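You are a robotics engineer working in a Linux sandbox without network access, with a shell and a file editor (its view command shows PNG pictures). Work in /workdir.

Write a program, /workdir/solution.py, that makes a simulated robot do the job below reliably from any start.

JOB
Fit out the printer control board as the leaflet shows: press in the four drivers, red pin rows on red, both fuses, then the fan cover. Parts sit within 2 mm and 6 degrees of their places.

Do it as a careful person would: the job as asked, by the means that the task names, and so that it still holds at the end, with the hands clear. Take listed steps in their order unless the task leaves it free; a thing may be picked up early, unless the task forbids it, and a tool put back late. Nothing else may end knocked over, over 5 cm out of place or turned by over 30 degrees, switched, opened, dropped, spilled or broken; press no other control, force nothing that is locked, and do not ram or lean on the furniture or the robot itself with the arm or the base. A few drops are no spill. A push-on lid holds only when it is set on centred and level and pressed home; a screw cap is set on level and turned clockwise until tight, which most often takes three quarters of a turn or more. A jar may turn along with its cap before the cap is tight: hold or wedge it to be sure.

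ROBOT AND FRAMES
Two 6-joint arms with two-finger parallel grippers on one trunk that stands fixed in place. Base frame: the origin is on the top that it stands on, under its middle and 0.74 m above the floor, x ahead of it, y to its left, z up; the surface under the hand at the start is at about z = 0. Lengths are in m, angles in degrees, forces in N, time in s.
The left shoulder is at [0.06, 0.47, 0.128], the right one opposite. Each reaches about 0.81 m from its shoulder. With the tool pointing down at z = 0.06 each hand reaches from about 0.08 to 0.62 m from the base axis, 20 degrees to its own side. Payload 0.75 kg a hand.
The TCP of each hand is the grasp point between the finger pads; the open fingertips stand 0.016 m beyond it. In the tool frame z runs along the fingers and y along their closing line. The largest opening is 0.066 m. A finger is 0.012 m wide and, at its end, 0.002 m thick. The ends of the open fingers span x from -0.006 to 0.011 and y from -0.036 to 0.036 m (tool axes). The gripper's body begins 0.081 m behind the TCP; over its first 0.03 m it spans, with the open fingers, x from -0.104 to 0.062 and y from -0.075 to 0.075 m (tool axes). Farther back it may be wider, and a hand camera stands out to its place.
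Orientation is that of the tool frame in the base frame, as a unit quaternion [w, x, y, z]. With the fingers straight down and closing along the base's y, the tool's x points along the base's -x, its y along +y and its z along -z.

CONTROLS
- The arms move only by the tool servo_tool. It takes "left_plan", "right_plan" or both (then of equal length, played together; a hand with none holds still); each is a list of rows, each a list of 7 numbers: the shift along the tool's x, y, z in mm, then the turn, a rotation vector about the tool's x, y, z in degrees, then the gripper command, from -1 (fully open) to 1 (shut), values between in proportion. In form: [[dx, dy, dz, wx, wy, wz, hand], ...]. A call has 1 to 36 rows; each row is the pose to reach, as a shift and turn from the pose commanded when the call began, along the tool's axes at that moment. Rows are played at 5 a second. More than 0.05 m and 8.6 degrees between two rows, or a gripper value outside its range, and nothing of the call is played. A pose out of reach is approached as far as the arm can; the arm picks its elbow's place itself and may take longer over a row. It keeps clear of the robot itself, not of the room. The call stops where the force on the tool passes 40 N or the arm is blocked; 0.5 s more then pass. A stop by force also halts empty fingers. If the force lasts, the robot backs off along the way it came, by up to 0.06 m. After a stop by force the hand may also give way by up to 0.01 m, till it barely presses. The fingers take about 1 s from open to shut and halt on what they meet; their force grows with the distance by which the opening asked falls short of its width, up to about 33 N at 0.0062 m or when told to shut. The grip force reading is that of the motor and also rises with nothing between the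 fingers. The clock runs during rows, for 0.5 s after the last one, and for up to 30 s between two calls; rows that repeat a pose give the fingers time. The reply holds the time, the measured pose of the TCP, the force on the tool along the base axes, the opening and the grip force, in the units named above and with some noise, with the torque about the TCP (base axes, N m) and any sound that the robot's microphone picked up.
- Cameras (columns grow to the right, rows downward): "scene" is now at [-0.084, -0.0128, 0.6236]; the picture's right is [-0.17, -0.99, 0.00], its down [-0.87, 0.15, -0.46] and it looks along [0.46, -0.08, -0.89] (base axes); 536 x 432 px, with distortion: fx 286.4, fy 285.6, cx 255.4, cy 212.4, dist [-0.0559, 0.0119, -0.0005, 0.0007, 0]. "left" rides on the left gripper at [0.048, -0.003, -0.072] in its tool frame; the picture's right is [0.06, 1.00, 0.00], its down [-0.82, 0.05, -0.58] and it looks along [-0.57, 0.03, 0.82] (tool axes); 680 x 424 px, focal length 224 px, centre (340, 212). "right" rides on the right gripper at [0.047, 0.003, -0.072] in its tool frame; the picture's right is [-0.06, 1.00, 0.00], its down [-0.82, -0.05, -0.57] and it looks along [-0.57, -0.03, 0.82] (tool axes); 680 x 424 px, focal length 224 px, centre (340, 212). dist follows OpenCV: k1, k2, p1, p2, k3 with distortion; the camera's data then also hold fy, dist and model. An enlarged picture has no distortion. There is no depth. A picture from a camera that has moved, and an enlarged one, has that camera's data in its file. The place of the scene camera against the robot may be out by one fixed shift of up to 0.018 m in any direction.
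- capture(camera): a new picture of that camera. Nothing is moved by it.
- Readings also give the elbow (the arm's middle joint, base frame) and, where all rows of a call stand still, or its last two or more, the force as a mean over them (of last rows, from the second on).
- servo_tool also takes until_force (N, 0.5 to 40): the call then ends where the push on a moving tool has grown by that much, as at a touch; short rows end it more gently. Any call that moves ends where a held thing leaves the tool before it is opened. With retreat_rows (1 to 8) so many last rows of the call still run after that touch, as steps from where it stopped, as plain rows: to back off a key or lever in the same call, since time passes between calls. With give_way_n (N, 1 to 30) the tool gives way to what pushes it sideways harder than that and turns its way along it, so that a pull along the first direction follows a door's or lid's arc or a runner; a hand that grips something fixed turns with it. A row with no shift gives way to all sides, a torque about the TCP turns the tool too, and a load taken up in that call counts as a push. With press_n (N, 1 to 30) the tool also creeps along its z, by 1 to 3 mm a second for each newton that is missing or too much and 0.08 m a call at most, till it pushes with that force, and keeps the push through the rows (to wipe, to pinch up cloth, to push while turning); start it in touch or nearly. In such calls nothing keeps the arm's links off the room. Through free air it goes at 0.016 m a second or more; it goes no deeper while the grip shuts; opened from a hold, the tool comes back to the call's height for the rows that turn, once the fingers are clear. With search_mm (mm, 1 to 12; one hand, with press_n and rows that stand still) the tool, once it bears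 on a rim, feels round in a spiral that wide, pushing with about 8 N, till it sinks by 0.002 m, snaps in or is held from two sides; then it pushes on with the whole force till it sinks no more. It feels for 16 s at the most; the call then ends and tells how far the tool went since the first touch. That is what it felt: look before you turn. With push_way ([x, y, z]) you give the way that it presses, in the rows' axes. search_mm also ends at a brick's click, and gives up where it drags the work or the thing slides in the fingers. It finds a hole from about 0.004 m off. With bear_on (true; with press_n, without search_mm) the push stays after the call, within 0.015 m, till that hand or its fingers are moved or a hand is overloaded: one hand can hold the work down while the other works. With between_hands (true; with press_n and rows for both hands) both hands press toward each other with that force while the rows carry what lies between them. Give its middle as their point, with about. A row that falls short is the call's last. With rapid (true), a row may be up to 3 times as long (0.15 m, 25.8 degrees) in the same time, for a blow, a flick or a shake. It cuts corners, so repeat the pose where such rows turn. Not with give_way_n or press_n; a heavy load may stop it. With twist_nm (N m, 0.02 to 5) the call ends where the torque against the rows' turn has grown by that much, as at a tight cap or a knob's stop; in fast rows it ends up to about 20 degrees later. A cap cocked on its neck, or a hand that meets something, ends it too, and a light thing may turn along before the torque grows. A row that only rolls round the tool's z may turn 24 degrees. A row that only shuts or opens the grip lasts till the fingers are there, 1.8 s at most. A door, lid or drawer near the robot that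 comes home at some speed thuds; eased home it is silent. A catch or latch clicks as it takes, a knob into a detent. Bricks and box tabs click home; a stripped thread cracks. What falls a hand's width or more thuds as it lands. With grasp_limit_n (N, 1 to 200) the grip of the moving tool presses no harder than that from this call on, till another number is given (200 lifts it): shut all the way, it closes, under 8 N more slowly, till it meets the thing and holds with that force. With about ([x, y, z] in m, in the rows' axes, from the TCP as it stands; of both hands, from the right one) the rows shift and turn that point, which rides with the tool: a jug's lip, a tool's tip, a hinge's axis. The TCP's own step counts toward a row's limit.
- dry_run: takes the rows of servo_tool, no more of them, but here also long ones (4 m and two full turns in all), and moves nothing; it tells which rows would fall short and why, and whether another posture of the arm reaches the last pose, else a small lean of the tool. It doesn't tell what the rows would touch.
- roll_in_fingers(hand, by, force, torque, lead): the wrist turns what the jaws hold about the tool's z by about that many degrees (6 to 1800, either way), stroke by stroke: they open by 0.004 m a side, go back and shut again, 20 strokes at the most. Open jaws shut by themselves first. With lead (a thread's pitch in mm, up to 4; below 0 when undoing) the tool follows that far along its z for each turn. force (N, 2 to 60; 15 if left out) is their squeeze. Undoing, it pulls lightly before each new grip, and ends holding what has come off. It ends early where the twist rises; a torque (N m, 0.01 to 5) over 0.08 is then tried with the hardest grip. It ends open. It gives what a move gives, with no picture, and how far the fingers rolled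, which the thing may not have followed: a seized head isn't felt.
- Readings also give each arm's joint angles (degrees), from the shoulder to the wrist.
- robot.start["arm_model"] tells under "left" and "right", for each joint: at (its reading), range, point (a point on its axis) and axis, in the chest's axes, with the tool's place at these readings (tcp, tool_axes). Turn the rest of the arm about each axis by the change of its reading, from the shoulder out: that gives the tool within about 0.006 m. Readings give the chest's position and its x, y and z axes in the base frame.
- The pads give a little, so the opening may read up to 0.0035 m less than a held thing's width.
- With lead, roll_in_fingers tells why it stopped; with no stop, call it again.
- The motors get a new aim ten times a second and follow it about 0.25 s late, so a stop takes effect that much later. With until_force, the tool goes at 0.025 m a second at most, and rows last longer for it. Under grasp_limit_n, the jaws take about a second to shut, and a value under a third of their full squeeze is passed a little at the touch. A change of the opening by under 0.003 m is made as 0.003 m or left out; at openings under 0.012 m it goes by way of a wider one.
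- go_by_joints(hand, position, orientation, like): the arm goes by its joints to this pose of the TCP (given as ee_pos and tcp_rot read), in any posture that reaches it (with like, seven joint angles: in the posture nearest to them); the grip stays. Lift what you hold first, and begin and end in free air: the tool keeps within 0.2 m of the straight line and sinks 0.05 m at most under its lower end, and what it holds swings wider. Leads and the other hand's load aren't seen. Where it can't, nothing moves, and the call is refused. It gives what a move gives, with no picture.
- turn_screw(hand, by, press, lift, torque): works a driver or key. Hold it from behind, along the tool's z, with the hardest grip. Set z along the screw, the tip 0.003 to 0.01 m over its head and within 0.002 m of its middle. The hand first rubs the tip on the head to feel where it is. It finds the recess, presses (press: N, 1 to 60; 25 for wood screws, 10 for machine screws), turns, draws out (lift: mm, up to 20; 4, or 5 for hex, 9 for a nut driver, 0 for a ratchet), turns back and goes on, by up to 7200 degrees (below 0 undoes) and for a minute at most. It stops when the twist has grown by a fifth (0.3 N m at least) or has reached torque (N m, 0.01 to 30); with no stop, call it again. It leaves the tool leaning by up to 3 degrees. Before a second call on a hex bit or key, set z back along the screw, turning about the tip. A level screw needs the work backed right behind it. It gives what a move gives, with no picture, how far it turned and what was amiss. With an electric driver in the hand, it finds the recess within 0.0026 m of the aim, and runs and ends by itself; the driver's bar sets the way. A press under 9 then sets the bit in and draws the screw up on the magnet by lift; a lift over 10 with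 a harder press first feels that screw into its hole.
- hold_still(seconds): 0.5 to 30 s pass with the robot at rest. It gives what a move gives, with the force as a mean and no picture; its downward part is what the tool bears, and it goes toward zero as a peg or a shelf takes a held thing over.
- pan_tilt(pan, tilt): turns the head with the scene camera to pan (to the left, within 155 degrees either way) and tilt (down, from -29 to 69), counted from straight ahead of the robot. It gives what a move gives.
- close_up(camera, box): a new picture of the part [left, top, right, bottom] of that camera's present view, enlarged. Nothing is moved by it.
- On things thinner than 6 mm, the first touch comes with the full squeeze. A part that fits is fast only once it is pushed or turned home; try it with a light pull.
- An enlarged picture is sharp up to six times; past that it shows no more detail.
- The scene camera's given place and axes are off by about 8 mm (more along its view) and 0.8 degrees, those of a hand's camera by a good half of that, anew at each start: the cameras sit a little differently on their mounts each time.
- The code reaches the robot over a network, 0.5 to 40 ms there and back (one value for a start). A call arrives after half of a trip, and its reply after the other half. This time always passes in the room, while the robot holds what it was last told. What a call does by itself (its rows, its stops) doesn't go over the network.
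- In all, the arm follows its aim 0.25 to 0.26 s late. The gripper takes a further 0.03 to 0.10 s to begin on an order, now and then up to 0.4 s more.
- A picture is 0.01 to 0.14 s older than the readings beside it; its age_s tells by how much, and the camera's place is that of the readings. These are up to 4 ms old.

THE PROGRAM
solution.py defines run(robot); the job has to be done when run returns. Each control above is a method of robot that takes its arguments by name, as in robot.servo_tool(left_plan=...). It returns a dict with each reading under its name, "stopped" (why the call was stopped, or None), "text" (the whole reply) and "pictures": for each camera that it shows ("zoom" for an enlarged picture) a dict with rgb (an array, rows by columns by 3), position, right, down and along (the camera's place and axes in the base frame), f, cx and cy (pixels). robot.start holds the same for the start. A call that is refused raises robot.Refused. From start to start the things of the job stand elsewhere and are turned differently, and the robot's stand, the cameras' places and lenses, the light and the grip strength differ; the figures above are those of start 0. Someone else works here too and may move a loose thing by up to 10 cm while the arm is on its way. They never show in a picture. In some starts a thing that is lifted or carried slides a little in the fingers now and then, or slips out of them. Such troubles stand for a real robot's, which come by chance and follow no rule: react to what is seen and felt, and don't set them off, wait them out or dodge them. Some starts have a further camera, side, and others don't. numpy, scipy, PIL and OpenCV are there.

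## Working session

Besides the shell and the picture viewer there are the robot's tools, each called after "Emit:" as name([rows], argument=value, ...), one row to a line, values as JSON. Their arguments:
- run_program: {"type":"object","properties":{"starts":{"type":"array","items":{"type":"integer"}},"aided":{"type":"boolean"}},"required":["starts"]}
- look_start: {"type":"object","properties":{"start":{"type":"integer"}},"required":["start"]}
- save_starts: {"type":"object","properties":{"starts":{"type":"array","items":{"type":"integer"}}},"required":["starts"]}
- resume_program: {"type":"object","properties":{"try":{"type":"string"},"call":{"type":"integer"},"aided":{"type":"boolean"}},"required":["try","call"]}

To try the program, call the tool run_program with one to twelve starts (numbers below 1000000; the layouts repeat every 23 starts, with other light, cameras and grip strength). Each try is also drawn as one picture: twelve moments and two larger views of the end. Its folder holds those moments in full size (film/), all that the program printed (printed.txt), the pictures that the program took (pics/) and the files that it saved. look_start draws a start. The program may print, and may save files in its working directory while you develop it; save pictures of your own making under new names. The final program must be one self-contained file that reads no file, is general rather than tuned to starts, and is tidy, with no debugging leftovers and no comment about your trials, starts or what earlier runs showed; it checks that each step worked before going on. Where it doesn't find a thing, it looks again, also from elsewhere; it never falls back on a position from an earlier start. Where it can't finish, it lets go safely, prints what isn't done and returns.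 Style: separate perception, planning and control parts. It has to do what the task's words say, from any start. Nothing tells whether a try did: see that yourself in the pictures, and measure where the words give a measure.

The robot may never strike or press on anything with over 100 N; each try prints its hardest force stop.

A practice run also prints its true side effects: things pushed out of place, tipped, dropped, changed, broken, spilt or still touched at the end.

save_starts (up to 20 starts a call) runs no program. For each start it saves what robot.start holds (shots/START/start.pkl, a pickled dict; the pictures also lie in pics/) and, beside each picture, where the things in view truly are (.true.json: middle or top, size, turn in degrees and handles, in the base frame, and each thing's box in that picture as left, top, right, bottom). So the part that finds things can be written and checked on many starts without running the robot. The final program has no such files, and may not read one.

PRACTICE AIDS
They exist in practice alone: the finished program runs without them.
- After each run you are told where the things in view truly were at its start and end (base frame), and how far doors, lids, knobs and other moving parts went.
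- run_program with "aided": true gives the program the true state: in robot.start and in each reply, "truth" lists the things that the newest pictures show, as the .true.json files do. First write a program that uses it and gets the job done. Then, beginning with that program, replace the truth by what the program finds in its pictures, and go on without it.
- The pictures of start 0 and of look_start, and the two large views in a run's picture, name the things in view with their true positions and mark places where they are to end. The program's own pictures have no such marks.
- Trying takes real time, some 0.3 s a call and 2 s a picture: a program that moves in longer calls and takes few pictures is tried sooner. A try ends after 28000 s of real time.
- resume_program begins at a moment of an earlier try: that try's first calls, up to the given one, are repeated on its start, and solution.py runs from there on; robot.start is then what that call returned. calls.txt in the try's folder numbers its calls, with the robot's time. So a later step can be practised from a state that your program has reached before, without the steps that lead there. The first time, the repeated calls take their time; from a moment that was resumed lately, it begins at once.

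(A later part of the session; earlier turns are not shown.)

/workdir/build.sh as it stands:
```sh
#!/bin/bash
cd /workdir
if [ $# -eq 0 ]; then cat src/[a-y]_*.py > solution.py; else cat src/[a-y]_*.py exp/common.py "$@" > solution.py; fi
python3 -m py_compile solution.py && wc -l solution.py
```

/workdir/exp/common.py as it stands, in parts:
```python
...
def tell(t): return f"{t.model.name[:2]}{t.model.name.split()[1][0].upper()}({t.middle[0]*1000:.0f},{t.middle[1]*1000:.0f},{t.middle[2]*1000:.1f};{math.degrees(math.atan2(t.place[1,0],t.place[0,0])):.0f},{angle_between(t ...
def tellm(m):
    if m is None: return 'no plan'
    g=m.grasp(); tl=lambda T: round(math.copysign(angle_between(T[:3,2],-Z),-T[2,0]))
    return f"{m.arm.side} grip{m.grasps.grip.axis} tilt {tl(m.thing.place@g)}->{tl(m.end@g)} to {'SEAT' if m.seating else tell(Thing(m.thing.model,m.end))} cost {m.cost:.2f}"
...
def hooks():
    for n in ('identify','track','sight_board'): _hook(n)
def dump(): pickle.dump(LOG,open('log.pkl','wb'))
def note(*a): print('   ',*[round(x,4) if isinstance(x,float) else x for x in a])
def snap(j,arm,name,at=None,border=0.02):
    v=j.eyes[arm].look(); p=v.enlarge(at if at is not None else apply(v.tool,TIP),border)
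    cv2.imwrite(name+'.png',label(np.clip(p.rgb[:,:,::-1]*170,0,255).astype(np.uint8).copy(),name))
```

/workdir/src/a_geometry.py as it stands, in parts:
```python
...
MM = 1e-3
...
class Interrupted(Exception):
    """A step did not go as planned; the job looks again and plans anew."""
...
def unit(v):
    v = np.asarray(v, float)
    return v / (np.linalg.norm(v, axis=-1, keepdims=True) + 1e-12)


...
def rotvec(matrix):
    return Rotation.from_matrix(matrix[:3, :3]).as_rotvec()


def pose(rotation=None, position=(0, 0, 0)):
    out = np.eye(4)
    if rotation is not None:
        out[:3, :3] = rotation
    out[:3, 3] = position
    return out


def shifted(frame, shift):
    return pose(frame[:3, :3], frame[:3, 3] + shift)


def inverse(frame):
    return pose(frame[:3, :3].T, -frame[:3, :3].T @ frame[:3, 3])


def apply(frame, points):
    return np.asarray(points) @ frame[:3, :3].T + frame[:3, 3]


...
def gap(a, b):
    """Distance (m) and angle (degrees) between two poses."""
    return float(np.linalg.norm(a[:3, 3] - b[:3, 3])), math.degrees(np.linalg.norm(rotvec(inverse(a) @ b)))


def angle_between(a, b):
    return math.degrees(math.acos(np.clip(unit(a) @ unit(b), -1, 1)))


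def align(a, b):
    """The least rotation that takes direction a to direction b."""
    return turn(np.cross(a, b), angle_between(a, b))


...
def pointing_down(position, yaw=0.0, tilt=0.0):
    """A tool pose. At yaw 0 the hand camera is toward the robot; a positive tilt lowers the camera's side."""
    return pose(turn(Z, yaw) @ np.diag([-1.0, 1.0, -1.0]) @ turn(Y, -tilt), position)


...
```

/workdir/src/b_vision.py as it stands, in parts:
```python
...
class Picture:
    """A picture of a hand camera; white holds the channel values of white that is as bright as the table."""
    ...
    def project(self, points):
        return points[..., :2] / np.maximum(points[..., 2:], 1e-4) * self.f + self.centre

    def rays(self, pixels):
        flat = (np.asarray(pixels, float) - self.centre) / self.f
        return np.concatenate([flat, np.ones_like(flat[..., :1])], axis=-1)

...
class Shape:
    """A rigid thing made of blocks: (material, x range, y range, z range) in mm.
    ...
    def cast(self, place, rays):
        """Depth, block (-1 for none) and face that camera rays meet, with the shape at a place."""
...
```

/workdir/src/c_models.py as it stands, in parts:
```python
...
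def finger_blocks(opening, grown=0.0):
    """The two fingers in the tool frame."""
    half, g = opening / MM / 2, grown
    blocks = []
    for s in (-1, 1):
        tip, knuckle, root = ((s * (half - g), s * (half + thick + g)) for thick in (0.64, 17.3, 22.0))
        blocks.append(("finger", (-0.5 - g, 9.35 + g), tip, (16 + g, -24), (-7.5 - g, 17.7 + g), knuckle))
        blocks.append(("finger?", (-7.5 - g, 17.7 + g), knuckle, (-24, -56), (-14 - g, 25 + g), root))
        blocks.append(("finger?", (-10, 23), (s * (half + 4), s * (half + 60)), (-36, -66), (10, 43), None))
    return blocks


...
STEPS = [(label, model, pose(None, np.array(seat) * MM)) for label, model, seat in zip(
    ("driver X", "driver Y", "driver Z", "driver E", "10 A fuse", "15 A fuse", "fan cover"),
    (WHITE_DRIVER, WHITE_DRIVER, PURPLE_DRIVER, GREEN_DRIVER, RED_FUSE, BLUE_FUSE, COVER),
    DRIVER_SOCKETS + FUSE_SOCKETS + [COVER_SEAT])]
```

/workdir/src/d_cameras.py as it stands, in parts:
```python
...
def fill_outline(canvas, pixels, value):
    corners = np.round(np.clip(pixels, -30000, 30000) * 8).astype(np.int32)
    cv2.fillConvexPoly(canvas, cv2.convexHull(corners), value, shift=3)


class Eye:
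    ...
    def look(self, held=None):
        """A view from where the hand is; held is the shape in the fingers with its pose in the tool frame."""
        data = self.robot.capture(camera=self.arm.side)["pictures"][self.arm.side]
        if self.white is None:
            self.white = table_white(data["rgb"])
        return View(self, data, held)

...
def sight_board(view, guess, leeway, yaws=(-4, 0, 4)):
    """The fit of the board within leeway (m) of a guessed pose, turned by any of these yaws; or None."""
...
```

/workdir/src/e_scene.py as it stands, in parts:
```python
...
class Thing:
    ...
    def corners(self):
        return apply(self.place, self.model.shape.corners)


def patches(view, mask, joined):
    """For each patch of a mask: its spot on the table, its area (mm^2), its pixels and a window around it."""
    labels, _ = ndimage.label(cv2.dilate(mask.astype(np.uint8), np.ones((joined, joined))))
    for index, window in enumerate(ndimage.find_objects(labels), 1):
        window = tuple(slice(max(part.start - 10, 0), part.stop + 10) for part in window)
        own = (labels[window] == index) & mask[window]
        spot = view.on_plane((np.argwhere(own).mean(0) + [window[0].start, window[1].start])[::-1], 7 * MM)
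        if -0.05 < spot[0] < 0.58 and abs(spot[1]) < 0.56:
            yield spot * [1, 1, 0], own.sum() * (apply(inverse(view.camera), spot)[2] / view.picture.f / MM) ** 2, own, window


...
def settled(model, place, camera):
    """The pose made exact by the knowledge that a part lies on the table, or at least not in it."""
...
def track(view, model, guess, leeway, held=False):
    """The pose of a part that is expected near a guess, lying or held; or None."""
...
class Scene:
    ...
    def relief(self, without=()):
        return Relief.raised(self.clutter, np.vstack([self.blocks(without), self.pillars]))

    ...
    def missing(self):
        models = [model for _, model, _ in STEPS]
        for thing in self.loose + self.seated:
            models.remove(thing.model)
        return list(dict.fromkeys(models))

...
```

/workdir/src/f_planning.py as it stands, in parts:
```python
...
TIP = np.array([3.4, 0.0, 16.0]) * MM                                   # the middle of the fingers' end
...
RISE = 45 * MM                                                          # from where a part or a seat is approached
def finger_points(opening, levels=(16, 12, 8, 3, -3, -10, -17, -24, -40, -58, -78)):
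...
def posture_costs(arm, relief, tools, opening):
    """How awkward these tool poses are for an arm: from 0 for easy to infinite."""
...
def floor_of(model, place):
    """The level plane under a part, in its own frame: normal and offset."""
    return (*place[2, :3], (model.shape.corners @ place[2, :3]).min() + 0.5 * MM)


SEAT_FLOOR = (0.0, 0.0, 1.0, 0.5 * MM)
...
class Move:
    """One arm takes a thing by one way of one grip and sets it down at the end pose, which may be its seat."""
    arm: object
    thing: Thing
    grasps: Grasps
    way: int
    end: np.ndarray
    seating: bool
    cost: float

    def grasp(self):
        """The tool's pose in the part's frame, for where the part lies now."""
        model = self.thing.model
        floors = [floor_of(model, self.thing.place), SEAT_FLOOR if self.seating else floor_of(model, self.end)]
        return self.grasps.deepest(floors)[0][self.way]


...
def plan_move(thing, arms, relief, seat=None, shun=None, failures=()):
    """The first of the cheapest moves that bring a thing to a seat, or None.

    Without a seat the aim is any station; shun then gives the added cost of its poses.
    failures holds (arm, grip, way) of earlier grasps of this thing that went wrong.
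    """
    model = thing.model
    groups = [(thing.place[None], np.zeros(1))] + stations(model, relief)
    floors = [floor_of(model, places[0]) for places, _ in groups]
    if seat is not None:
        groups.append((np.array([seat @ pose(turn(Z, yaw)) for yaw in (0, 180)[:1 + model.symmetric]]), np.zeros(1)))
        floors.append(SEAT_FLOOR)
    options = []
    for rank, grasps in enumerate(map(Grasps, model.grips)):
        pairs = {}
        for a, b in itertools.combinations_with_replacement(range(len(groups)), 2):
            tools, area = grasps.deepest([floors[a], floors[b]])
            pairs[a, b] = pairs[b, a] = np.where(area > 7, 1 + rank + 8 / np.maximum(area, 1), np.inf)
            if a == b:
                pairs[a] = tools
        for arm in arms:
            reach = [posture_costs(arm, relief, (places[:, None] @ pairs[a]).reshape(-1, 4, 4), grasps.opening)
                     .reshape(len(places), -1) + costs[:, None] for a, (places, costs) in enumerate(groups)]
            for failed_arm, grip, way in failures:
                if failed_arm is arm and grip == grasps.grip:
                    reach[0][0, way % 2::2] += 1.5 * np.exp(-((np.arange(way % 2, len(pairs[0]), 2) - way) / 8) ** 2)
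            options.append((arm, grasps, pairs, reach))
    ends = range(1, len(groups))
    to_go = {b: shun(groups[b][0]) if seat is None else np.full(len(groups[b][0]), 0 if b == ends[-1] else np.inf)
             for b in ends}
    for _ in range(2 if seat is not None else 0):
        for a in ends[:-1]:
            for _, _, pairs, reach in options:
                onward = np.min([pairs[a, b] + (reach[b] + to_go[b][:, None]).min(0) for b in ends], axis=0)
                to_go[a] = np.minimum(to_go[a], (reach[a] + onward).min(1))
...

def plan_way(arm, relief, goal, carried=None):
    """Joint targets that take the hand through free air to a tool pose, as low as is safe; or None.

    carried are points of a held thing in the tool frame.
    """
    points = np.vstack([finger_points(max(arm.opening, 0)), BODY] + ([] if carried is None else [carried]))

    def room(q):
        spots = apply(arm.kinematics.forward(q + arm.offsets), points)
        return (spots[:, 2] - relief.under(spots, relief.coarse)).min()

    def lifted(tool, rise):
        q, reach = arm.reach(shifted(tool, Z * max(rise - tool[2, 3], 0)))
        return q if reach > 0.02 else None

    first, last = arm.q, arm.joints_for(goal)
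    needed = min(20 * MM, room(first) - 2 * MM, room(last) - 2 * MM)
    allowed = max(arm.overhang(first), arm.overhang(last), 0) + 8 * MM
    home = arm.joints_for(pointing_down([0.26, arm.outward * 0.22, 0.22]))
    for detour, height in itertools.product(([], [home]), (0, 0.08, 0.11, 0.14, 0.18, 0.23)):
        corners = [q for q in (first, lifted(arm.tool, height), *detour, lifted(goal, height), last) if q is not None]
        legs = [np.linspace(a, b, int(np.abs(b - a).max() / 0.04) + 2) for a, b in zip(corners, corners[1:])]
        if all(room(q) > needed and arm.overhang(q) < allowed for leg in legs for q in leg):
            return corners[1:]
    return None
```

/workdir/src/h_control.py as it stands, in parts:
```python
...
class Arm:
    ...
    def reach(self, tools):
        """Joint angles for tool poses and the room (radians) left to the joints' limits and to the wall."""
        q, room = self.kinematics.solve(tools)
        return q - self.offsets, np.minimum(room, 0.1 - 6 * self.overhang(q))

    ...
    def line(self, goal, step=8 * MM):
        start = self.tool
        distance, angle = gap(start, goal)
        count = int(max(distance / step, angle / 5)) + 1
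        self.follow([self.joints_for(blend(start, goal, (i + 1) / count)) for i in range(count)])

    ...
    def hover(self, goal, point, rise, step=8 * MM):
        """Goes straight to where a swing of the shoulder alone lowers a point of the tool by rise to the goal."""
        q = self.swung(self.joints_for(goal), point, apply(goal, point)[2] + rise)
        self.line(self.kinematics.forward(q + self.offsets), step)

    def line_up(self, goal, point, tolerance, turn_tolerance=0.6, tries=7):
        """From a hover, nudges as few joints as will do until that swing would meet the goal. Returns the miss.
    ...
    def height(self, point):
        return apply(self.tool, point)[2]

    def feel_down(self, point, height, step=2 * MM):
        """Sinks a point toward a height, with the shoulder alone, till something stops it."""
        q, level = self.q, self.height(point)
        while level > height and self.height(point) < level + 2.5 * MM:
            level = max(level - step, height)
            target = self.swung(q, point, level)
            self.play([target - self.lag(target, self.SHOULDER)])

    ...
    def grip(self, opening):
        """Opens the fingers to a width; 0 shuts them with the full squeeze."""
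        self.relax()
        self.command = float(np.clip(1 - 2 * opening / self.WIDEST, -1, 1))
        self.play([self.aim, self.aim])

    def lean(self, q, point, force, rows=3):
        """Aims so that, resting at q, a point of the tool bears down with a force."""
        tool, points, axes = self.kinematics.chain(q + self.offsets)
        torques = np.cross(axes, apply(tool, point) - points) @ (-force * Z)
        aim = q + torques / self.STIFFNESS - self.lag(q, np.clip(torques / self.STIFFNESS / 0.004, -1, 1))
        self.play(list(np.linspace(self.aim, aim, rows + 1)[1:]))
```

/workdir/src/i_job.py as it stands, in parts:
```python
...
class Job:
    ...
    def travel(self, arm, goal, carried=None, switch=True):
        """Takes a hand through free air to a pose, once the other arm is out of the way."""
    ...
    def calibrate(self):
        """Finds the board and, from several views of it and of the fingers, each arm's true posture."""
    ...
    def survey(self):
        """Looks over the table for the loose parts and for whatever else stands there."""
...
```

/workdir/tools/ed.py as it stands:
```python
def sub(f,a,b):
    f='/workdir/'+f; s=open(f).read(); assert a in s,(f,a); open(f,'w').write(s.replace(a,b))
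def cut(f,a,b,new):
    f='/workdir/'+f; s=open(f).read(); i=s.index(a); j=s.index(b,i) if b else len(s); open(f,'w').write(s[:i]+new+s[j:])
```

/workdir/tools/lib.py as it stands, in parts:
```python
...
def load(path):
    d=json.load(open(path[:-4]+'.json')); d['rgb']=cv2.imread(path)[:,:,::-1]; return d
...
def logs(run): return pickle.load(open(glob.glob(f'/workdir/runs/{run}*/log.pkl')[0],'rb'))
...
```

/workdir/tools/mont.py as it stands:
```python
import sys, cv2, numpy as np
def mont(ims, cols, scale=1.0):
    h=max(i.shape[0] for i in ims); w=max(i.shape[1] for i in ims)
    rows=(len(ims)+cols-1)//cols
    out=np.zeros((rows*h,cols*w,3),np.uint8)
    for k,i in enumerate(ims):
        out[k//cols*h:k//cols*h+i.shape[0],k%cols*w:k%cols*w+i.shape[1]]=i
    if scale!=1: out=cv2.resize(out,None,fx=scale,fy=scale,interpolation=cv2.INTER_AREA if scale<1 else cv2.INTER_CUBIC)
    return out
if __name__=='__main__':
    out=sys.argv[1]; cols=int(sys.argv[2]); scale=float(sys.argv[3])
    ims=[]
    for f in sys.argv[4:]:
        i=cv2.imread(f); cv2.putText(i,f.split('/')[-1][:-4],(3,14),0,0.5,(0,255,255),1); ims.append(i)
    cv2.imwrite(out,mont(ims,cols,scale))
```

```bash
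cd /workdir; cat src/i_job.py; cat exp/common.py exp/e4.py; cat tools/lib.py tools/show.py tools/ed.py
```

```text
# ======================================================================================
# Control: the job
# ======================================================================================

class Job:
    def __init__(self, robot):
        self.robot = robot
        self.arms = [Arm(robot, side) for side in ("right", "left")]
        self.eyes = {arm: Eye(robot, arm) for arm in self.arms}
        self.calibration = Calibration(list(self.eyes.values()))
        self.scene = None
        self.working = None

    # ---- getting about -----------------------------------------------------------------

    def park(self, arm):
        self.travel(arm, pointing_down([0.27, arm.outward * 0.42, 0.2]), switch=False)

    def travel(self, arm, goal, carried=None, switch=True):
        """Takes a hand through free air to a pose, once the other arm is out of the way."""
        if switch and self.working is not arm:
            if self.working:
                self.park(self.working)
            self.working = arm
        way = plan_way(arm, self.scene.relief(), goal, carried) if self.scene else [arm.joints_for(goal)]
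        if way is None:
            raise Interrupted("no free way")
        arm.follow(way)

    def view_from(self, arm, tool):
        """A view from a tool pose, or None if the arm cannot get there."""
        if arm.reach(tool)[1] < 0.07:
            return None
        if self.scene and min(clearances(self.scene.relief(), tool, arm.WIDEST)) < 20 * MM:
            return None
        self.travel(arm, tool)
        return self.eyes[arm].look()

    # ---- finding things ----------------------------------------------------------------

    def calibrate(self):
        """Finds the board and, from several views of it and of the fingers, each arm's true posture."""
        for arm in self.arms:
            self.park(arm)
        for arm, eye in self.eyes.items():
            side, calibration = arm.outward, self.calibration
            for x, y, yaw in ((0.29, 0.03, 90), (0.29, 0.14, 90), (0.3, 0.08, 0), (0.2, 0.08, 30), (0.38, 0.08, 150)):
                view = self.view_from(arm, pointing_down([x, side * y, 0.2], -side * yaw))
                fit = view and (search_board(view) if calibration.board is None
                                else sight_board(view, calibration.board, 45 * MM))
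                if fit:
                    calibration.add(eye, view.q, BOARD, fit)
                    break
            else:
                raise Interrupted("the board was not found")
            sightings = 0
            for x, y, yaw in ((0.16, 0.2, 60), (0.2, 0.28, 60), (0.24, 0.2, 90), (0.2, 0.14, 120), (0.34, 0.2, 45)):
                view = self.view_from(arm, pointing_down([x, side * y, 0.12], -side * yaw, -20))
                shape, fit = sight_fingers(view)
                if fit.quality > 0.5:
                    calibration.add(eye, None, shape, fit)
                    sightings += 1 if fit.quality > 0.7 else 0.5
                if sightings >= 1.5:
                    break
            for yaw, tilt in ((90, 35), (135, 0), (180, -35), (180, 20), (45, 10), (0, 30), (-45, -30), (-90, -40)):
                view = self.view_from(arm, eye.aimed_at(calibration.board[:3, 3], 0.22, -side * yaw, tilt))
                fit = view and sight_board(view, calibration.board, 25 * MM)
                if fit:
                    calibration.add(eye, view.q, BOARD, fit)
        pillars = [Shape.block_corners(span(x, half), span(y, half), (0, top)) for x, y, half, top in
                   [(0, 0, 0.045, 0.8)] + [(*arm.kinematics.shoulder[:2], 0.07, 0.2) for arm in self.arms]]
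        self.scene = Scene(self.calibration.board, np.reshape(pillars, (-1, 3)))

    def survey(self):
        """Looks over the table for the loose parts and for whatever else stands there."""
        scene, views = self.scene, []
        scene.loose, scene.doubtful = [], []
        for arm in sorted(self.arms, key=lambda arm: arm is not self.working):
            rows = (-0.02, 0.12, 0.26) if arm.outward > 0 else (-0.14, -0.27, -0.4)
            outlooks = ([(0.29, y, -arm.outward * 90, -10) for y in rows]
                        + [(0.4, rows[1], 0, -10), (0.3, rows[1], 0, -25), (0.17, rows[0], 0, -25)])
            for x, y, yaw, tilt in outlooks:
                view = self.view_from(arm, pointing_down([x, y, 0.19], yaw, tilt))
                if view:
                    scene.take_in(view)
                    views.append(view)
        scene.clutter = Relief.carve(views, scene.blocks())
        for arm in self.arms:
            arm.elbow_room = max(scene.bench_edge(arm.outward) - abs(arm.kinematics.shoulder[1]) - 0.025, 0.075)

    # ---- handling ----------------------------------------------------------------------

    def look_again(self, move):
        """From above the grasp, finds the thing anew. Returns whether it lay about where it was thought to."""
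        arm, thing = move.arm, move.thing
        self.travel(arm, shifted(thing.place @ move.grasp(), Z * RISE))
        view = self.eyes[arm].look()
        place = track(view, thing.model, thing.place, 14 * MM)
        if place is None:
            raise Interrupted(f"the {thing.model.name} is not where it was")
        place = settled(thing.model, place, view.camera)
        distance, angle = gap(place, thing.place)
        thing.place = place
        return distance < 10 * MM and angle < 8

    def pick(self, move):
        """Takes the thing and lifts it. Returns its pose in the tool frame."""
        arm, thing = move.arm, move.thing
        goal = thing.place @ move.grasp()
        corner = min(finger_points(0, (16,)), key=lambda point: goal[2, :3] @ point) * [1, 0, 1]
        arm.grip(move.grasps.opening)
        arm.hover(goal, corner, 6 * MM)
        arm.line_up(goal, corner, 0.6 * MM, 1.5, 4)
        arm.feel_down(corner, apply(goal, corner)[2], 3.5 * MM)
        note('miss', (apply(arm.tool, corner) - apply(goal, corner)) * 1000)
        arm.grip(0)
        held = inverse(arm.tool) @ thing.place
        held = pose(align(held[:3, move.grasps.grip.axis] * np.sign(held[1, move.grasps.grip.axis]), Y) @ held[:3, :3], held[:3, 3])
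        held[1, 3] -= apply(held, move.grasps.face.mean(0))[1]
        note('opening', arm.opening, arm.reply[arm.side + "_finger_force"])
        self.scene.loose.remove(thing)
        arm.line(shifted(arm.tool, Z * RISE))
        return self.check_hold(move, held)[0]

    def check_hold(self, move, held):
        """The held thing's present pose in the tool frame, with the view that showed it."""
        arm, model = move.arm, move.thing.model
        if arm.opening < move.grasps.grip.width * MM - 5 * MM:
            raise Interrupted(f"the {model.name} is not in the fingers")
        view = self.eyes[arm].look()
        place = track(view, model, view.tool @ held, 6 * MM, True)
        if place is None:
            raise Interrupted(f"the {model.name} is not seen in the fingers")
        now = inverse(view.tool) @ place
        note('held', arm.opening, (apply(now, model.shape.middle) - apply(held, model.shape.middle)) * 1000, np.degrees(rotvec(now @ inverse(held))))
        view.screens.append((model.shape, now))
        return now, view

    def let_go(self, move):
        arm = move.arm
        arm.grip(move.grasps.opening)
        arm.line(shifted(arm.tool, Z * RISE), 5 * MM)
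        arm.grip(arm.WIDEST)

    def set_down(self, move, held):
        arm, thing = move.arm, move.thing
        self.travel(arm, shifted(move.end @ inverse(held), Z * RISE), apply(held, thing.model.shape.corners))
        held = self.check_hold(move, held)[0]
        goal = move.end @ inverse(held)
        point = apply(held, thing.model.shape.middle)
        arm.hover(goal, point, 5 * MM)
        arm.feel_down(point, apply(goal, point)[2] - 0.3 * MM, 3 * MM)
        note('down', (apply(arm.tool, point) - apply(goal, point)) * 1000)
        thing.place = arm.tool @ held
        self.scene.loose.append(thing)
        self.let_go(move)

    def insert(self, move, held):
        arm, thing, model = move.arm, move.thing, move.thing.model
        self.travel(arm, shifted(move.end @ inverse(held), Z * RISE), apply(held, model.shape.corners))
        held, view = self.check_hold(move, held)
        fit = sight_board(view, self.scene.board, 6 * MM, (0,))
        correction = view.camera @ fit.place @ inverse(self.scene.board) if fit else np.eye(4)
        seat = correction @ move.end
        note('board', fit and round(fit.quality, 2), (seat[:3, 3] - move.end[:3, 3]) * 1000, np.degrees(rotvec(correction)))
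        point = apply(held, [0, 0, -model.lead_in])
        entry = shifted(seat, Z * (model.lead_in - 1 * MM)) @ inverse(held)
        arm.hover(entry, point, 4 * MM, 5 * MM)
        arm.line_up(entry, point, 0.35 * MM)
        arm.feel_down(point, seat[2, 3] - model.lead_in)
        return seat, held


import pickle, time
np.set_printoptions(precision=2,suppress=True,linewidth=200)
down=pointing_down
def draw(shape,place,pic,im=None,col=(0,255,0),hidden=None):
    if im is None: im=np.clip(pic.rgb[:,:,::-1]*170,0,255).astype(np.uint8).copy()
    e=visible_edges(shape,place,pic,hidden)
    if len(e.index):
        _,px,n=edge_lines(shape,place,pic,e.index)
        for p,nn in zip(px,n):
            t=np.array([nn[1],-nn[0]])*2
            cv2.line(im,tuple(((p-t)*16).astype(int)),tuple(((p+t)*16).astype(int)),col,1,cv2.LINE_AA,4)
    return im
def label(im,text):
    cv2.putText(im,text,(3,18),0,0.55,(0,255,255),2); return im
def show_relief(scene,name):
    h=scene.relief().heights[200:850,250:1150][::-1,::-1]
    im=cv2.applyColorMap(np.clip(h*4000,0,255).astype(np.uint8),cv2.COLORMAP_TURBO); im[h==0]=0
    for t in scene.loose:
        u=1149-(t.middle[1]+0.75)*1000; v=849-(t.middle[0]+0.25)*1000
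        cv2.putText(im,t.model.name[:2]+t.model.name.split()[1][0].upper(),(int(u)+12,int(v)),0,0.5,(255,255,255),1)
    cv2.imwrite(name,im)
def tell(t): return f"{t.model.name[:2]}{t.model.name.split()[1][0].upper()}({t.middle[0]*1000:.0f},{t.middle[1]*1000:.0f},{t.middle[2]*1000:.1f};{math.degrees(math.atan2(t.place[1,0],t.place[0,0])):.0f},{angle_between(t.place[:3,2],Z):.0f})"
def tellm(m):
    if m is None: return 'no plan'
    g=m.grasp(); tl=lambda T: round(math.copysign(angle_between(T[:3,2],-Z),-T[2,0]))
    return f"{m.arm.side} grip{m.grasps.grip.axis} tilt {tl(m.thing.place@g)}->{tl(m.end@g)} to {'SEAT' if m.seating else tell(Thing(m.thing.model,m.end))} cost {m.cost:.2f}"
LOG=[]
def _hook(name):
    real=globals()[name]
    def wrapped(view,*a,**k):
        shots=[]; enl=view.enlarge
        def keep(*x): shots.append(enl(*x)); return shots[-1]
        view.enlarge=keep
        try: r=real(view,*a,**k)
        finally: del view.enlarge
        p=shots[0]; plain=lambda v: v.name if isinstance(v,Model) else [plain(x) for x in v] if isinstance(v,list) else v
        LOG.append(dict(name=name,t=view.eye.arm.reply['t'],args=[plain(x) for x in a],kw=k,camera=view.camera,mount=view.eye.mount,opening=view.eye.arm.opening,white=view.eye.white,
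            jpg=cv2.imencode('.png',np.round(p.rgb*view.eye.white).astype(np.uint8))[1],f=p.f,centre=p.centre,held=[(s.blocks.shape,T) for s,T in view.screens[1:]],
            result=(r.model.name,r.place) if isinstance(r,Thing) else (view.camera@r.place if isinstance(r,Fit) else r)))
        return r
    globals()[name]=wrapped
def hooks():
    for n in ('identify','track','sight_board'): _hook(n)
def dump(): pickle.dump(LOG,open('log.pkl','wb'))
def note(*a): print('   ',*[round(x,4) if isinstance(x,float) else x for x in a])
def snap(j,arm,name,at=None,border=0.02):
    v=j.eyes[arm].look(); p=v.enlarge(at if at is not None else apply(v.tool,TIP),border)
    cv2.imwrite(name+'.png',label(np.clip(p.rgb[:,:,::-1]*170,0,255).astype(np.uint8).copy(),name))
def run(robot):
    hooks()
    try: run2(robot)
    finally: dump()
def run2(robot):
    j=Job(robot); j.calibrate(); j.survey(); sc=j.scene
    print('missing',[m.name for m in sc.missing()],' '.join(tell(t) for t in sc.loose))
    for label_,model,seat in [STEPS[0],STEPS[4]]:
        thing=[t for t in sc.loose if t.model is model][0]
        for n in range(4):
            t0=time.process_time(); m=plan_move(thing,j.arms,sc.relief([thing]),sc.board@seat); print(label_,tell(thing),tellm(m),'cpu',round(time.process_time()-t0,1))
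            if not j.look_again(m): continue
            held=j.pick(m); a=m.arm
            if not m.seating: j.set_down(m,held); continue
            S,held=j.insert(m,held)
            def rep(x):
                P=inverse(S)@a.tool@held; print('  ',x,P[:3,3]*1000,np.degrees(rotvec(P)),a.force,{k:v for k,v in a.reply.items() if 'sound' in k or 'heard' in k})
            rep('in'); snap(j,a,f'{label_}_in'); q=a.q
            for F in (3,6,9,12,16,20,24):
                a.lean(q,held[:3,3],F,1); rep(F)
            print(list(a.reply.keys())[-6:],a.reply['text'][-200:])
            snap(j,a,f'{label_}_pressed'); a.lean(q,held[:3,3],0,2); rep(0)
            j.let_go(m); snap(j,a,f'{label_}_after',S[:3,3]); thing.place=S; sc.seated.append(thing)
            break
import os,sys,glob,pickle
sys.path.insert(0,'/workdir/tools')
from mont import mont
for _f in sorted(glob.glob('/workdir/src/[a-y]_*.py')): exec(compile(open(_f).read(),_f,'exec'),globals())
exec(open('/workdir/exp/common.py').read(),globals())
import json
def load(path):
    d=json.load(open(path[:-4]+'.json')); d['rgb']=cv2.imread(path)[:,:,::-1]; return d
MODELS={m.name:m for _,m,_ in STEPS}
class FakeView(View):
    def __init__(s,e):
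        s.e=e; s.picture=Picture(dict(rgb=cv2.imdecode(e['jpg'],1),f=e['f'],cx=e['centre'][0]+.5,cy=e['centre'][1]+.5),e['white'])
        s.eye=type('E',(),dict(mount=e['mount'])); s.screens=[(Shape(finger_blocks(e['opening'],0.5),20),np.eye(4))]
        for shp,T in e['held']: s.screens.append(([m.shape for m in MODELS.values() if m.shape.blocks.shape==shp][0],T))
    camera=property(lambda s:s.e['camera']); tool=property(lambda s:s.e['camera']@inverse(s.e['mount']))
    def enlarge(s,*a): return s.picture
def redo(e):
    un=lambda v: MODELS[v] if isinstance(v,str) else [un(x) for x in v] if isinstance(v,list) else v
    v=FakeView(e); return v,globals()[e['name']](v,*[un(a) for a in e['args']],**e['kw'])
def logs(run): return pickle.load(open(glob.glob(f'/workdir/runs/{run}*/log.pkl')[0],'rb'))
def overlay(e,text=''):
    v=FakeView(e); r=e['result']; im=np.clip(v.picture.rgb[:,:,::-1]*170,0,255).astype(np.uint8).copy()
    if r is not None:
        sh,T=(MODELS[r[0]].shape,r[1]) if e['name']=='identify' else (BOARD,r) if e['name']=='sight_board' else (MODELS[e['args'][0]].shape,r)
        draw(sh,inverse(v.camera)@T,v.picture,im,hidden=v.hidden)
    return label(im,f"{text} {e['name'][:5]} t={e['t']:.0f}")
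exec(open('/workdir/tools/lib.py').read())
# show.py run selection [cols scale]  e.g. 026 "track -6:" ; extra png names may follow
run=sys.argv[1]; L=logs(run); name,sl=sys.argv[2].split()
idx=[i for i,e in enumerate(L) if name=='all' or e['name'].startswith(name) or (name=='fail' and e['result'] is None and e['name']!='identify')]
idx=eval(f'idx[{sl}]') if ':' in sl else [int(x) for x in sl.split(',')]
ims=[overlay(L[i],str(i)) for i in idx]+[cv2.imread(f) for f in sys.argv[5:]]
cv2.imwrite('v/a.png',mont(ims,int(sys.argv[3]),float(sys.argv[4])))
def sub(f,a,b):
    f='/workdir/'+f; s=open(f).read(); assert a in s,(f,a); open(f,'w').write(s.replace(a,b))
def cut(f,a,b,new):
    f='/workdir/'+f; s=open(f).read(); i=s.index(a); j=s.index(b,i) if b else len(s); open(f,'w').write(s[:i]+new+s[j:])
```

View /workdir/start0/pics/000_scene.png

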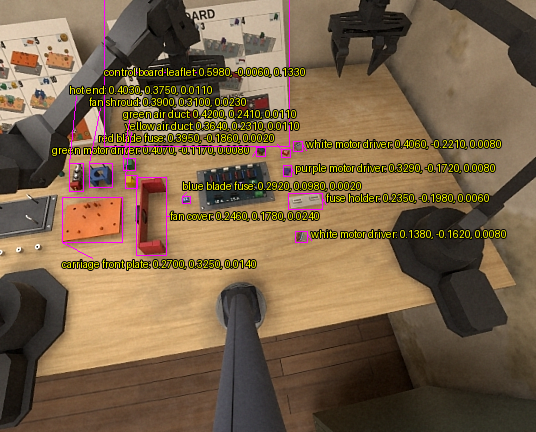

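```bash
cd /workdir; ls runs/027_start0 runs/027_start0/pics | tail -40; ls v; ls dev | head -50
```

```text
114_right.json
114_right.png
116_right.json
116_right.png
119_right.json
119_right.png
121_right.json
121_right.png
123_right.json
123_right.png
127_right.json
127_right.png
128_zoom.json
128_zoom.png
139_right.json
139_right.png
140_zoom.json
140_zoom.png
143_right.json
143_right.png
144_zoom.json
144_zoom.png
156_right.json
156_right.png
157_zoom.json
157_zoom.png
171_right.json
171_right.png
172_zoom.json
172_zoom.png
175_right.json
175_right.png
176_zoom.json
176_zoom.png
177_zoom.json
177_zoom.png
188_right.json
188_right.png
189_zoom.json
189_zoom.png
a.png
b.png
c.png
board.py
cover.py
fplaces.pkl
fric.py
kin.py
parts.py
places3.pkl
```

```bash
cd /workdir; cat > dev/fing.py <<'E'
exec(open('/workdir/tools/lib.py').read())
L=logs('027'); e=L[-1]; mount=e['mount']
ims=[]
for n,op in (('175_right',0.0127),('127_right',0.066)):
    d=load(f'runs/027_start0/pics/{n}.png'); p=Picture(d,e['white'])
    sh=Shape(finger_blocks(op,0.5),20)
    g=np.stack(np.meshgrid(np.arange(680),np.arange(424)),-1).reshape(-1,2)
    hit=(sh.cast(inverse(mount),p.rays(g))[1]>=0).reshape(424,680).astype(np.uint8)
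    im=np.clip(p.rgb[:,:,::-1]**0.6*200,0,255).astype(np.uint8).copy()
    cs,_=cv2.findContours(hit,cv2.RETR_LIST,cv2.CHAIN_APPROX_NONE); cv2.drawContours(im,cs,-1,(0,255,0),1)
    m=np.zeros((424,680),np.uint8)
    for c in apply(inverse(mount),sh.blocks):
        print(c[:,2].min())
        if c[:,2].min()>0.005: fill_outline(m,p.project(c),1)
    cs,_=cv2.findContours(m,cv2.RETR_LIST,cv2.CHAIN_APPROX_NONE); cv2.drawContours(im,cs,-1,(0,0,255),1)
    ims.append(im)
cv2.imwrite('v/a.png',mont(ims,1,1.5))
print(mount)
E
python3 dev/fing.py
```

```text
0.049355441168908824
0.01897047806898522
0.0008735802845538376
0.04850896602427463
0.017991388485024996
-0.001290574501894251
0.05010739325572554
0.019722430155801926
0.0016255323713705444
0.047757013937457925
0.01723943639820829
-0.002042526588710958
[[-0.05 -0.82 -0.57  0.04]
 [ 1.   -0.05 -0.03  0.  ]
 [-0.   -0.57  0.82 -0.07]
 [ 0.    0.    0.    1.  ]]
```

View /workdir/v/a.png

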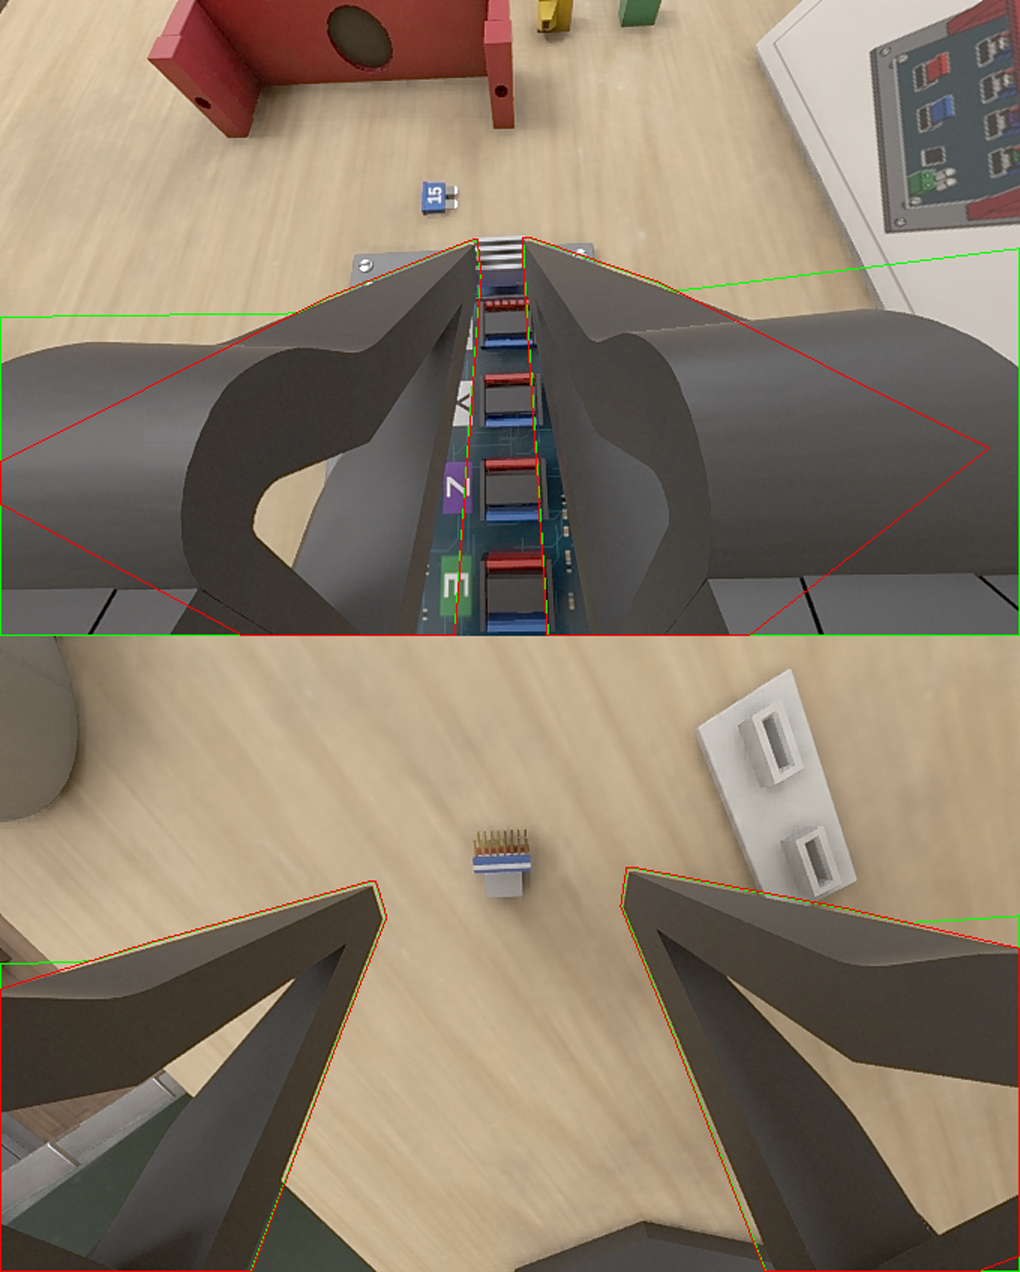

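```bash
cd /workdir; cat > /tmp/p.py <<'E'
exec(open('/workdir/tools/ed.py').read())
sub('src/c_models.py','(s * (half + 4), s * (half + 60)), (-36, -66), (10, 43), None))','(s * (half + 4), s * (half + 60)), (-36, -54), (-45, 40), None))')
sub('src/f_planning.py','''            options.append((arm, grasps, pairs, reach))''','''            if seat is not None:
                reach[-1] += 6 * (1 + pairs[len(groups) - 1][:, 2, 2])
            options.append((arm, grasps, pairs, reach))''')
sub('src/f_planning.py','''        floors = [floor_of(model, self.thing.place), SEAT_FLOOR''','''        floors = [floor_of(model, self.thing.place), SEAT_FLOOR''')
sub('src/f_planning.py','''def plan_way(''','''def plan_press(arms, relief, seat, top):
    """The arm and the tool pose with which the shut fingertips best bear on the top of a seated part."""
    tools = np.array([seat @ pointing_down([0, 0, top], yaw) @ pose(None, -TIP) for yaw in (0, 180)])
    costs = np.array([posture_costs(arm, relief, tools, 0.0) + 5 * np.linalg.norm(seat[:3, 3] - arm.kinematics.shoulder)
                      for arm in arms])
    if not np.isfinite(costs.min()):
        raise Interrupted("a seat is out of reach")
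    arm, tool = np.unravel_index(costs.argmin(), costs.shape)
    return arms[arm], tools[tool]


def plan_way(''')
cut('src/i_job.py','    # ---- handling ---',None,'''    def find_again(self, view, thing, leeway):
        """Updates a loose thing's pose from a view."""
        place = track(view, thing.model, thing.place, leeway)
        if place is None:
            self.scene.loose.remove(thing)
            raise Interrupted(f"the {thing.model.name} is not where it was")
        thing.place = settled(thing.model, place, view.camera)

    def true_seat(self, view, seat):
        """A seat as a view of the board shows it, which evens out what the calibration left over."""
        fit = sight_board(view, self.scene.board, 4 * MM, (0,))
        seen = view.camera @ fit.place @ inverse(self.scene.board) @ seat if fit else seat
        note('board', fit and (round(fit.quality, 2), fit.count), (seen[:3, 3] - seat[:3, 3]) * 1000, np.degrees(rotvec(seen @ inverse(seat))))
        return seat

    # ---- handling ----------------------------------------------------------------------

    def approach(self, move):
        """From above the grasp, finds the thing anew. Returns whether it lay about where it was thought to."""
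        arm, thing, before = move.arm, move.thing, move.thing.place
        self.travel(arm, shifted(thing.place @ move.grasp(), Z * RISE))
        self.find_again(self.eyes[arm].look(), thing, 14 * MM)
        distance, angle = gap(before, thing.place)
        note('again', distance * 1000, angle)
        return distance < 10 * MM and angle < 8

    def pick(self, move):
        """Takes the thing and lifts it."""
        arm, thing, axis = move.arm, move.thing, move.grasps.grip.axis
        goal = thing.place @ move.grasp()
        corner = min(finger_points(0, (16,)), key=lambda point: goal[2, :3] @ point) * [1, 0, 1]
        arm.grip(move.grasps.opening)
        arm.hover(goal, corner, 6 * MM)
        arm.line_up(goal, corner, 0.6 * MM, 1.5, 4)
        arm.feel_down(corner, apply(goal, corner)[2], 3.5 * MM)
        arm.grip(0)
        note('pick miss', (apply(arm.tool, corner) - apply(goal, corner)) * 1000, 'opening', arm.opening)
        held = inverse(arm.tool) @ thing.place
        middle = apply(held, move.grasps.face.mean(0))
        move.held = pose(align(held[:3, axis] * np.sign(held[1, axis]), Y), middle * [1, 0, 1]) @ shifted(held, -middle)
        self.scene.loose.remove(thing)
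        self.carrying = move
        arm.line(shifted(arm.tool, Z * RISE))

    def check_hold(self, move):
        """Makes sure that the thing is in the fingers and sees whether it has slid. Returns the view."""
        arm, model = move.arm, move.thing.model
        if not move.holding:
            raise Interrupted(f"the {model.name} is not in the fingers")
        view = self.eyes[arm].look()
        place = track(view, model, view.tool @ move.held, 6 * MM, True)
        if place is None:
            raise Interrupted(f"the {model.name} is not seen in the fingers")
        now = inverse(view.tool) @ place
        note('held', arm.opening, (apply(now, model.shape.middle) - apply(move.held, model.shape.middle)) * 1000, np.degrees(rotvec(now @ inverse(move.held))))
        before, after = (apply(inverse(view.eye.mount) @ held, model.shape.corners) for held in (move.held, now))
        slid = np.linalg.norm(np.cross(unit(before), after), axis=1).max()
        if slid > 1.2 * MM + 0.01 * model.shape.radius:
            note('SLID', slid * 1000)
            move.held = now
        view.screens.append((model.shape, move.held))
        return view

    def bring(self, move, place):
        """Carries the held thing to above a pose."""
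        self.travel(move.arm, shifted(place @ inverse(move.held), Z * RISE),
                    apply(move.held, move.thing.model.shape.corners))

    def let_go(self, move):
        arm, thing = move.arm, move.thing
        thing.place = arm.tool @ move.held
        self.scene.loose.append(thing)
        self.carrying = None
        arm.grip(move.grasps.opening)
        arm.line(shifted(arm.tool, Z * RISE), 5 * MM)
        arm.grip(arm.WIDEST)

    def set_down(self, move, place):
        """Lowers the held thing, from above a pose, till it rests, and lets go."""
        arm, point = move.arm, apply(move.held, move.thing.model.shape.middle)
        goal = place @ inverse(move.held)
        arm.hover(goal, point, 7 * MM)
        arm.feel_down(point, apply(goal, point)[2] - 5 * MM, 2 * MM)
        note('down', (apply(arm.tool, point) - apply(goal, point)) * 1000)
        self.let_go(move)

    def insert(self, move, seat):
        """Feels the held thing into its seat, as far as it goes without force, and lets go."""
        arm, model = move.arm, move.thing.model
        for offset in np.array([(0, 0, 0), (1.3, 0, 0), (-1.3, 0, 0), (0, 1.3, 0), (0, -1.3, 0)]) * MM:
            point = apply(move.held, [0, 0, -model.lead_in])
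            entry = seat @ pose(None, offset + Z * (model.lead_in - 0.5 * MM)) @ inverse(move.held)
            arm.hover(entry, point, 4 * MM, 5 * MM)
            miss = arm.line_up(entry, point, 0.35 * MM)
            arm.feel_down(point, seat[2, 3] - model.lead_in - 2 * MM, 1.5 * MM)
            P = inverse(seat) @ arm.tool @ move.held
            note('insert', offset * 1000, miss * 1000, P[:3, 3] * 1000, np.degrees(rotvec(P)))
            snap(self, arm, f'in{arm.reply["t"]:.0f}')
            if arm.height(point) < seat[2, 3] - 2 * MM:
                return self.let_go(move)
            arm.line(shifted(arm.tool, Z * 8 * MM))
            self.check_hold(move)
        raise Interrupted(f"the {model.name} does not go in")

    def press(self, thing, seat):
        """Presses home a thing that stands in its seat. Returns whether it went home."""
        model = thing.model
        top = model.shape.corners[:, 2].max()
        arm, goal = plan_press(self.arms, self.scene.relief([thing]), seat, top)
        self.travel(arm, shifted(goal, Z * RISE))
        view = self.eyes[arm].look()
        self.find_again(view, thing, 6 * MM)
        self.true_seat(view, seat)
        P = inverse(seat) @ thing.place
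        note('stands', P[:3, 3] * 1000, np.degrees(rotvec(P)))
        if not stands_in(thing, seat):
            return False
        arm.grip(0)
        home = seat[2, 3] + top
        arm.hover(goal, TIP, model.lead_in + 3 * MM)
        arm.line_up(goal, TIP, 0.8 * MM, 2.0, 3)
        arm.feel_down(TIP, home - 3 * MM)
        q = arm.q
        note('touch', (apply(arm.tool, TIP) - apply(goal, TIP)) * 1000)
        for force in (6, 9, 12, 15, 18, 21, 24, 27):
            arm.lean(q, TIP, force, 1)
            note(force, (apply(arm.tool, TIP) - apply(goal, TIP)) * 1000, arm.force, {k: v for k, v in arm.reply.items() if k not in self.robot.start or 'sound' in k or 'heard' in k})
            if 'click' in arm.reply['text']:
                note(arm.reply['text'][-150:])
                break
        arm.lean(q, TIP, 0, 3)
        note('rest', (apply(arm.tool, TIP) - apply(goal, TIP)) * 1000)
        arm.line(shifted(arm.tool, Z * RISE))
        arm.grip(arm.WIDEST)
        view = self.eyes[arm].look()
        self.find_again(view, thing, 6 * MM)
        P = inverse(seat) @ thing.place
        note('after', P[:3, 3] * 1000, np.degrees(rotvec(P)))
        return True

    def recover(self):
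        """Puts back what is still held, opens the hands and looks the table over again."""
        move, self.carrying = self.carrying, None
        if move and move.holding:
            self.bring(move, move.thing.place)
            self.set_down(move, move.thing.place)
        for arm in self.arms:
            arm.grip(arm.WIDEST)
        self.survey()

    # ---- the steps ---------------------------------------------------------------------

    def shift(self, move):
        """Carries out a move, unless the thing turns out to lie otherwise than planned for."""
        note(tell(move.thing), tellm(move))
        if not self.approach(move):
            return
        self.pick(move)
        self.check_hold(move)
        self.bring(move, move.end)
        view = self.check_hold(move)
        if move.seating:
            self.insert(move, self.true_seat(view, move.end))
        else:
            self.set_down(move, move.end)

    def advance(self, model, seat):
        """Takes the next action toward seating a part. Returns whether it is home."""
        scene = self.scene
        things = [thing for thing in scene.loose if thing.model is model]
        if not things:
            raise Interrupted(f"the {model.name} was not found")
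        for thing in things:
            if stands_in(thing, seat):
                if not self.press(thing, seat):
                    return False
                scene.loose.remove(thing)
                scene.seated.append(Thing(model, seat))
                return True
        moves = [plan_move(thing, self.arms, scene.relief([thing]), seat) for thing in things]
        move = min(filter(None, moves), key=lambda move: move.cost, default=None)
        if move is None:
            raise Interrupted(f"the {model.name} cannot be reached")
        self.shift(move)
        return False

    def fit(self, model, seat):
        troubles = 0
        for _ in range(12):
            try:
                if self.advance(model, self.scene.board @ seat):
                    return True
            except Interrupted as trouble:
                print(trouble)
                troubles += 1
                if troubles > 1:
                    return False
                self.recover()
        return False
''')
sub('src/i_job.py','self.working = None','self.working = None       # the arm that is over the table\n        self.carrying = None      # the move whose thing is in the fingers')
sub('src/f_planning.py','''    cost: float

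''','''    cost: float
    held: np.ndarray = None     # the thing's pose in the tool frame, once it is taken

    @property
    def holding(self):
        return self.arm.command > 0.9 and self.arm.opening > max(self.grasps.grip.width - 5, 1) * MM

''')
sub('src/e_scene.py','''def patches(''','''def stands_in(thing, seat):
    """Whether a thing stands in a seat, the right way round, though maybe not yet home."""
    model, place = thing.model, inverse(seat) @ thing.place
    heading = abs(place[0, 0]) if model.symmetric else place[0, 0]
    return (np.linalg.norm(place[:2, 3]) < 2 * MM and place[2, 3] < model.lead_in
            and heading > math.cos(math.radians(14)) and angle_between(place[:3, 2], Z) < 14)


def patches(''')
E
python3 /tmp/p.py
cat > exp/e5.py <<'E'
def run(robot):
    hooks()
    try: run2(robot)
    finally: dump()
def run2(robot):
    j=Job(robot); j.calibrate(); j.survey(); sc=j.scene
    print('missing',[m.name for m in sc.missing()],' '.join(tell(t) for t in sc.loose))
    for label_,model,seat in [STEPS[0],STEPS[4],STEPS[6]]:
        print(label_, j.arms[0].reply['t'])
        print(j.fit(model,seat))
E
./build.sh exp/e5.py
```

```text
1768 solution.py
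```

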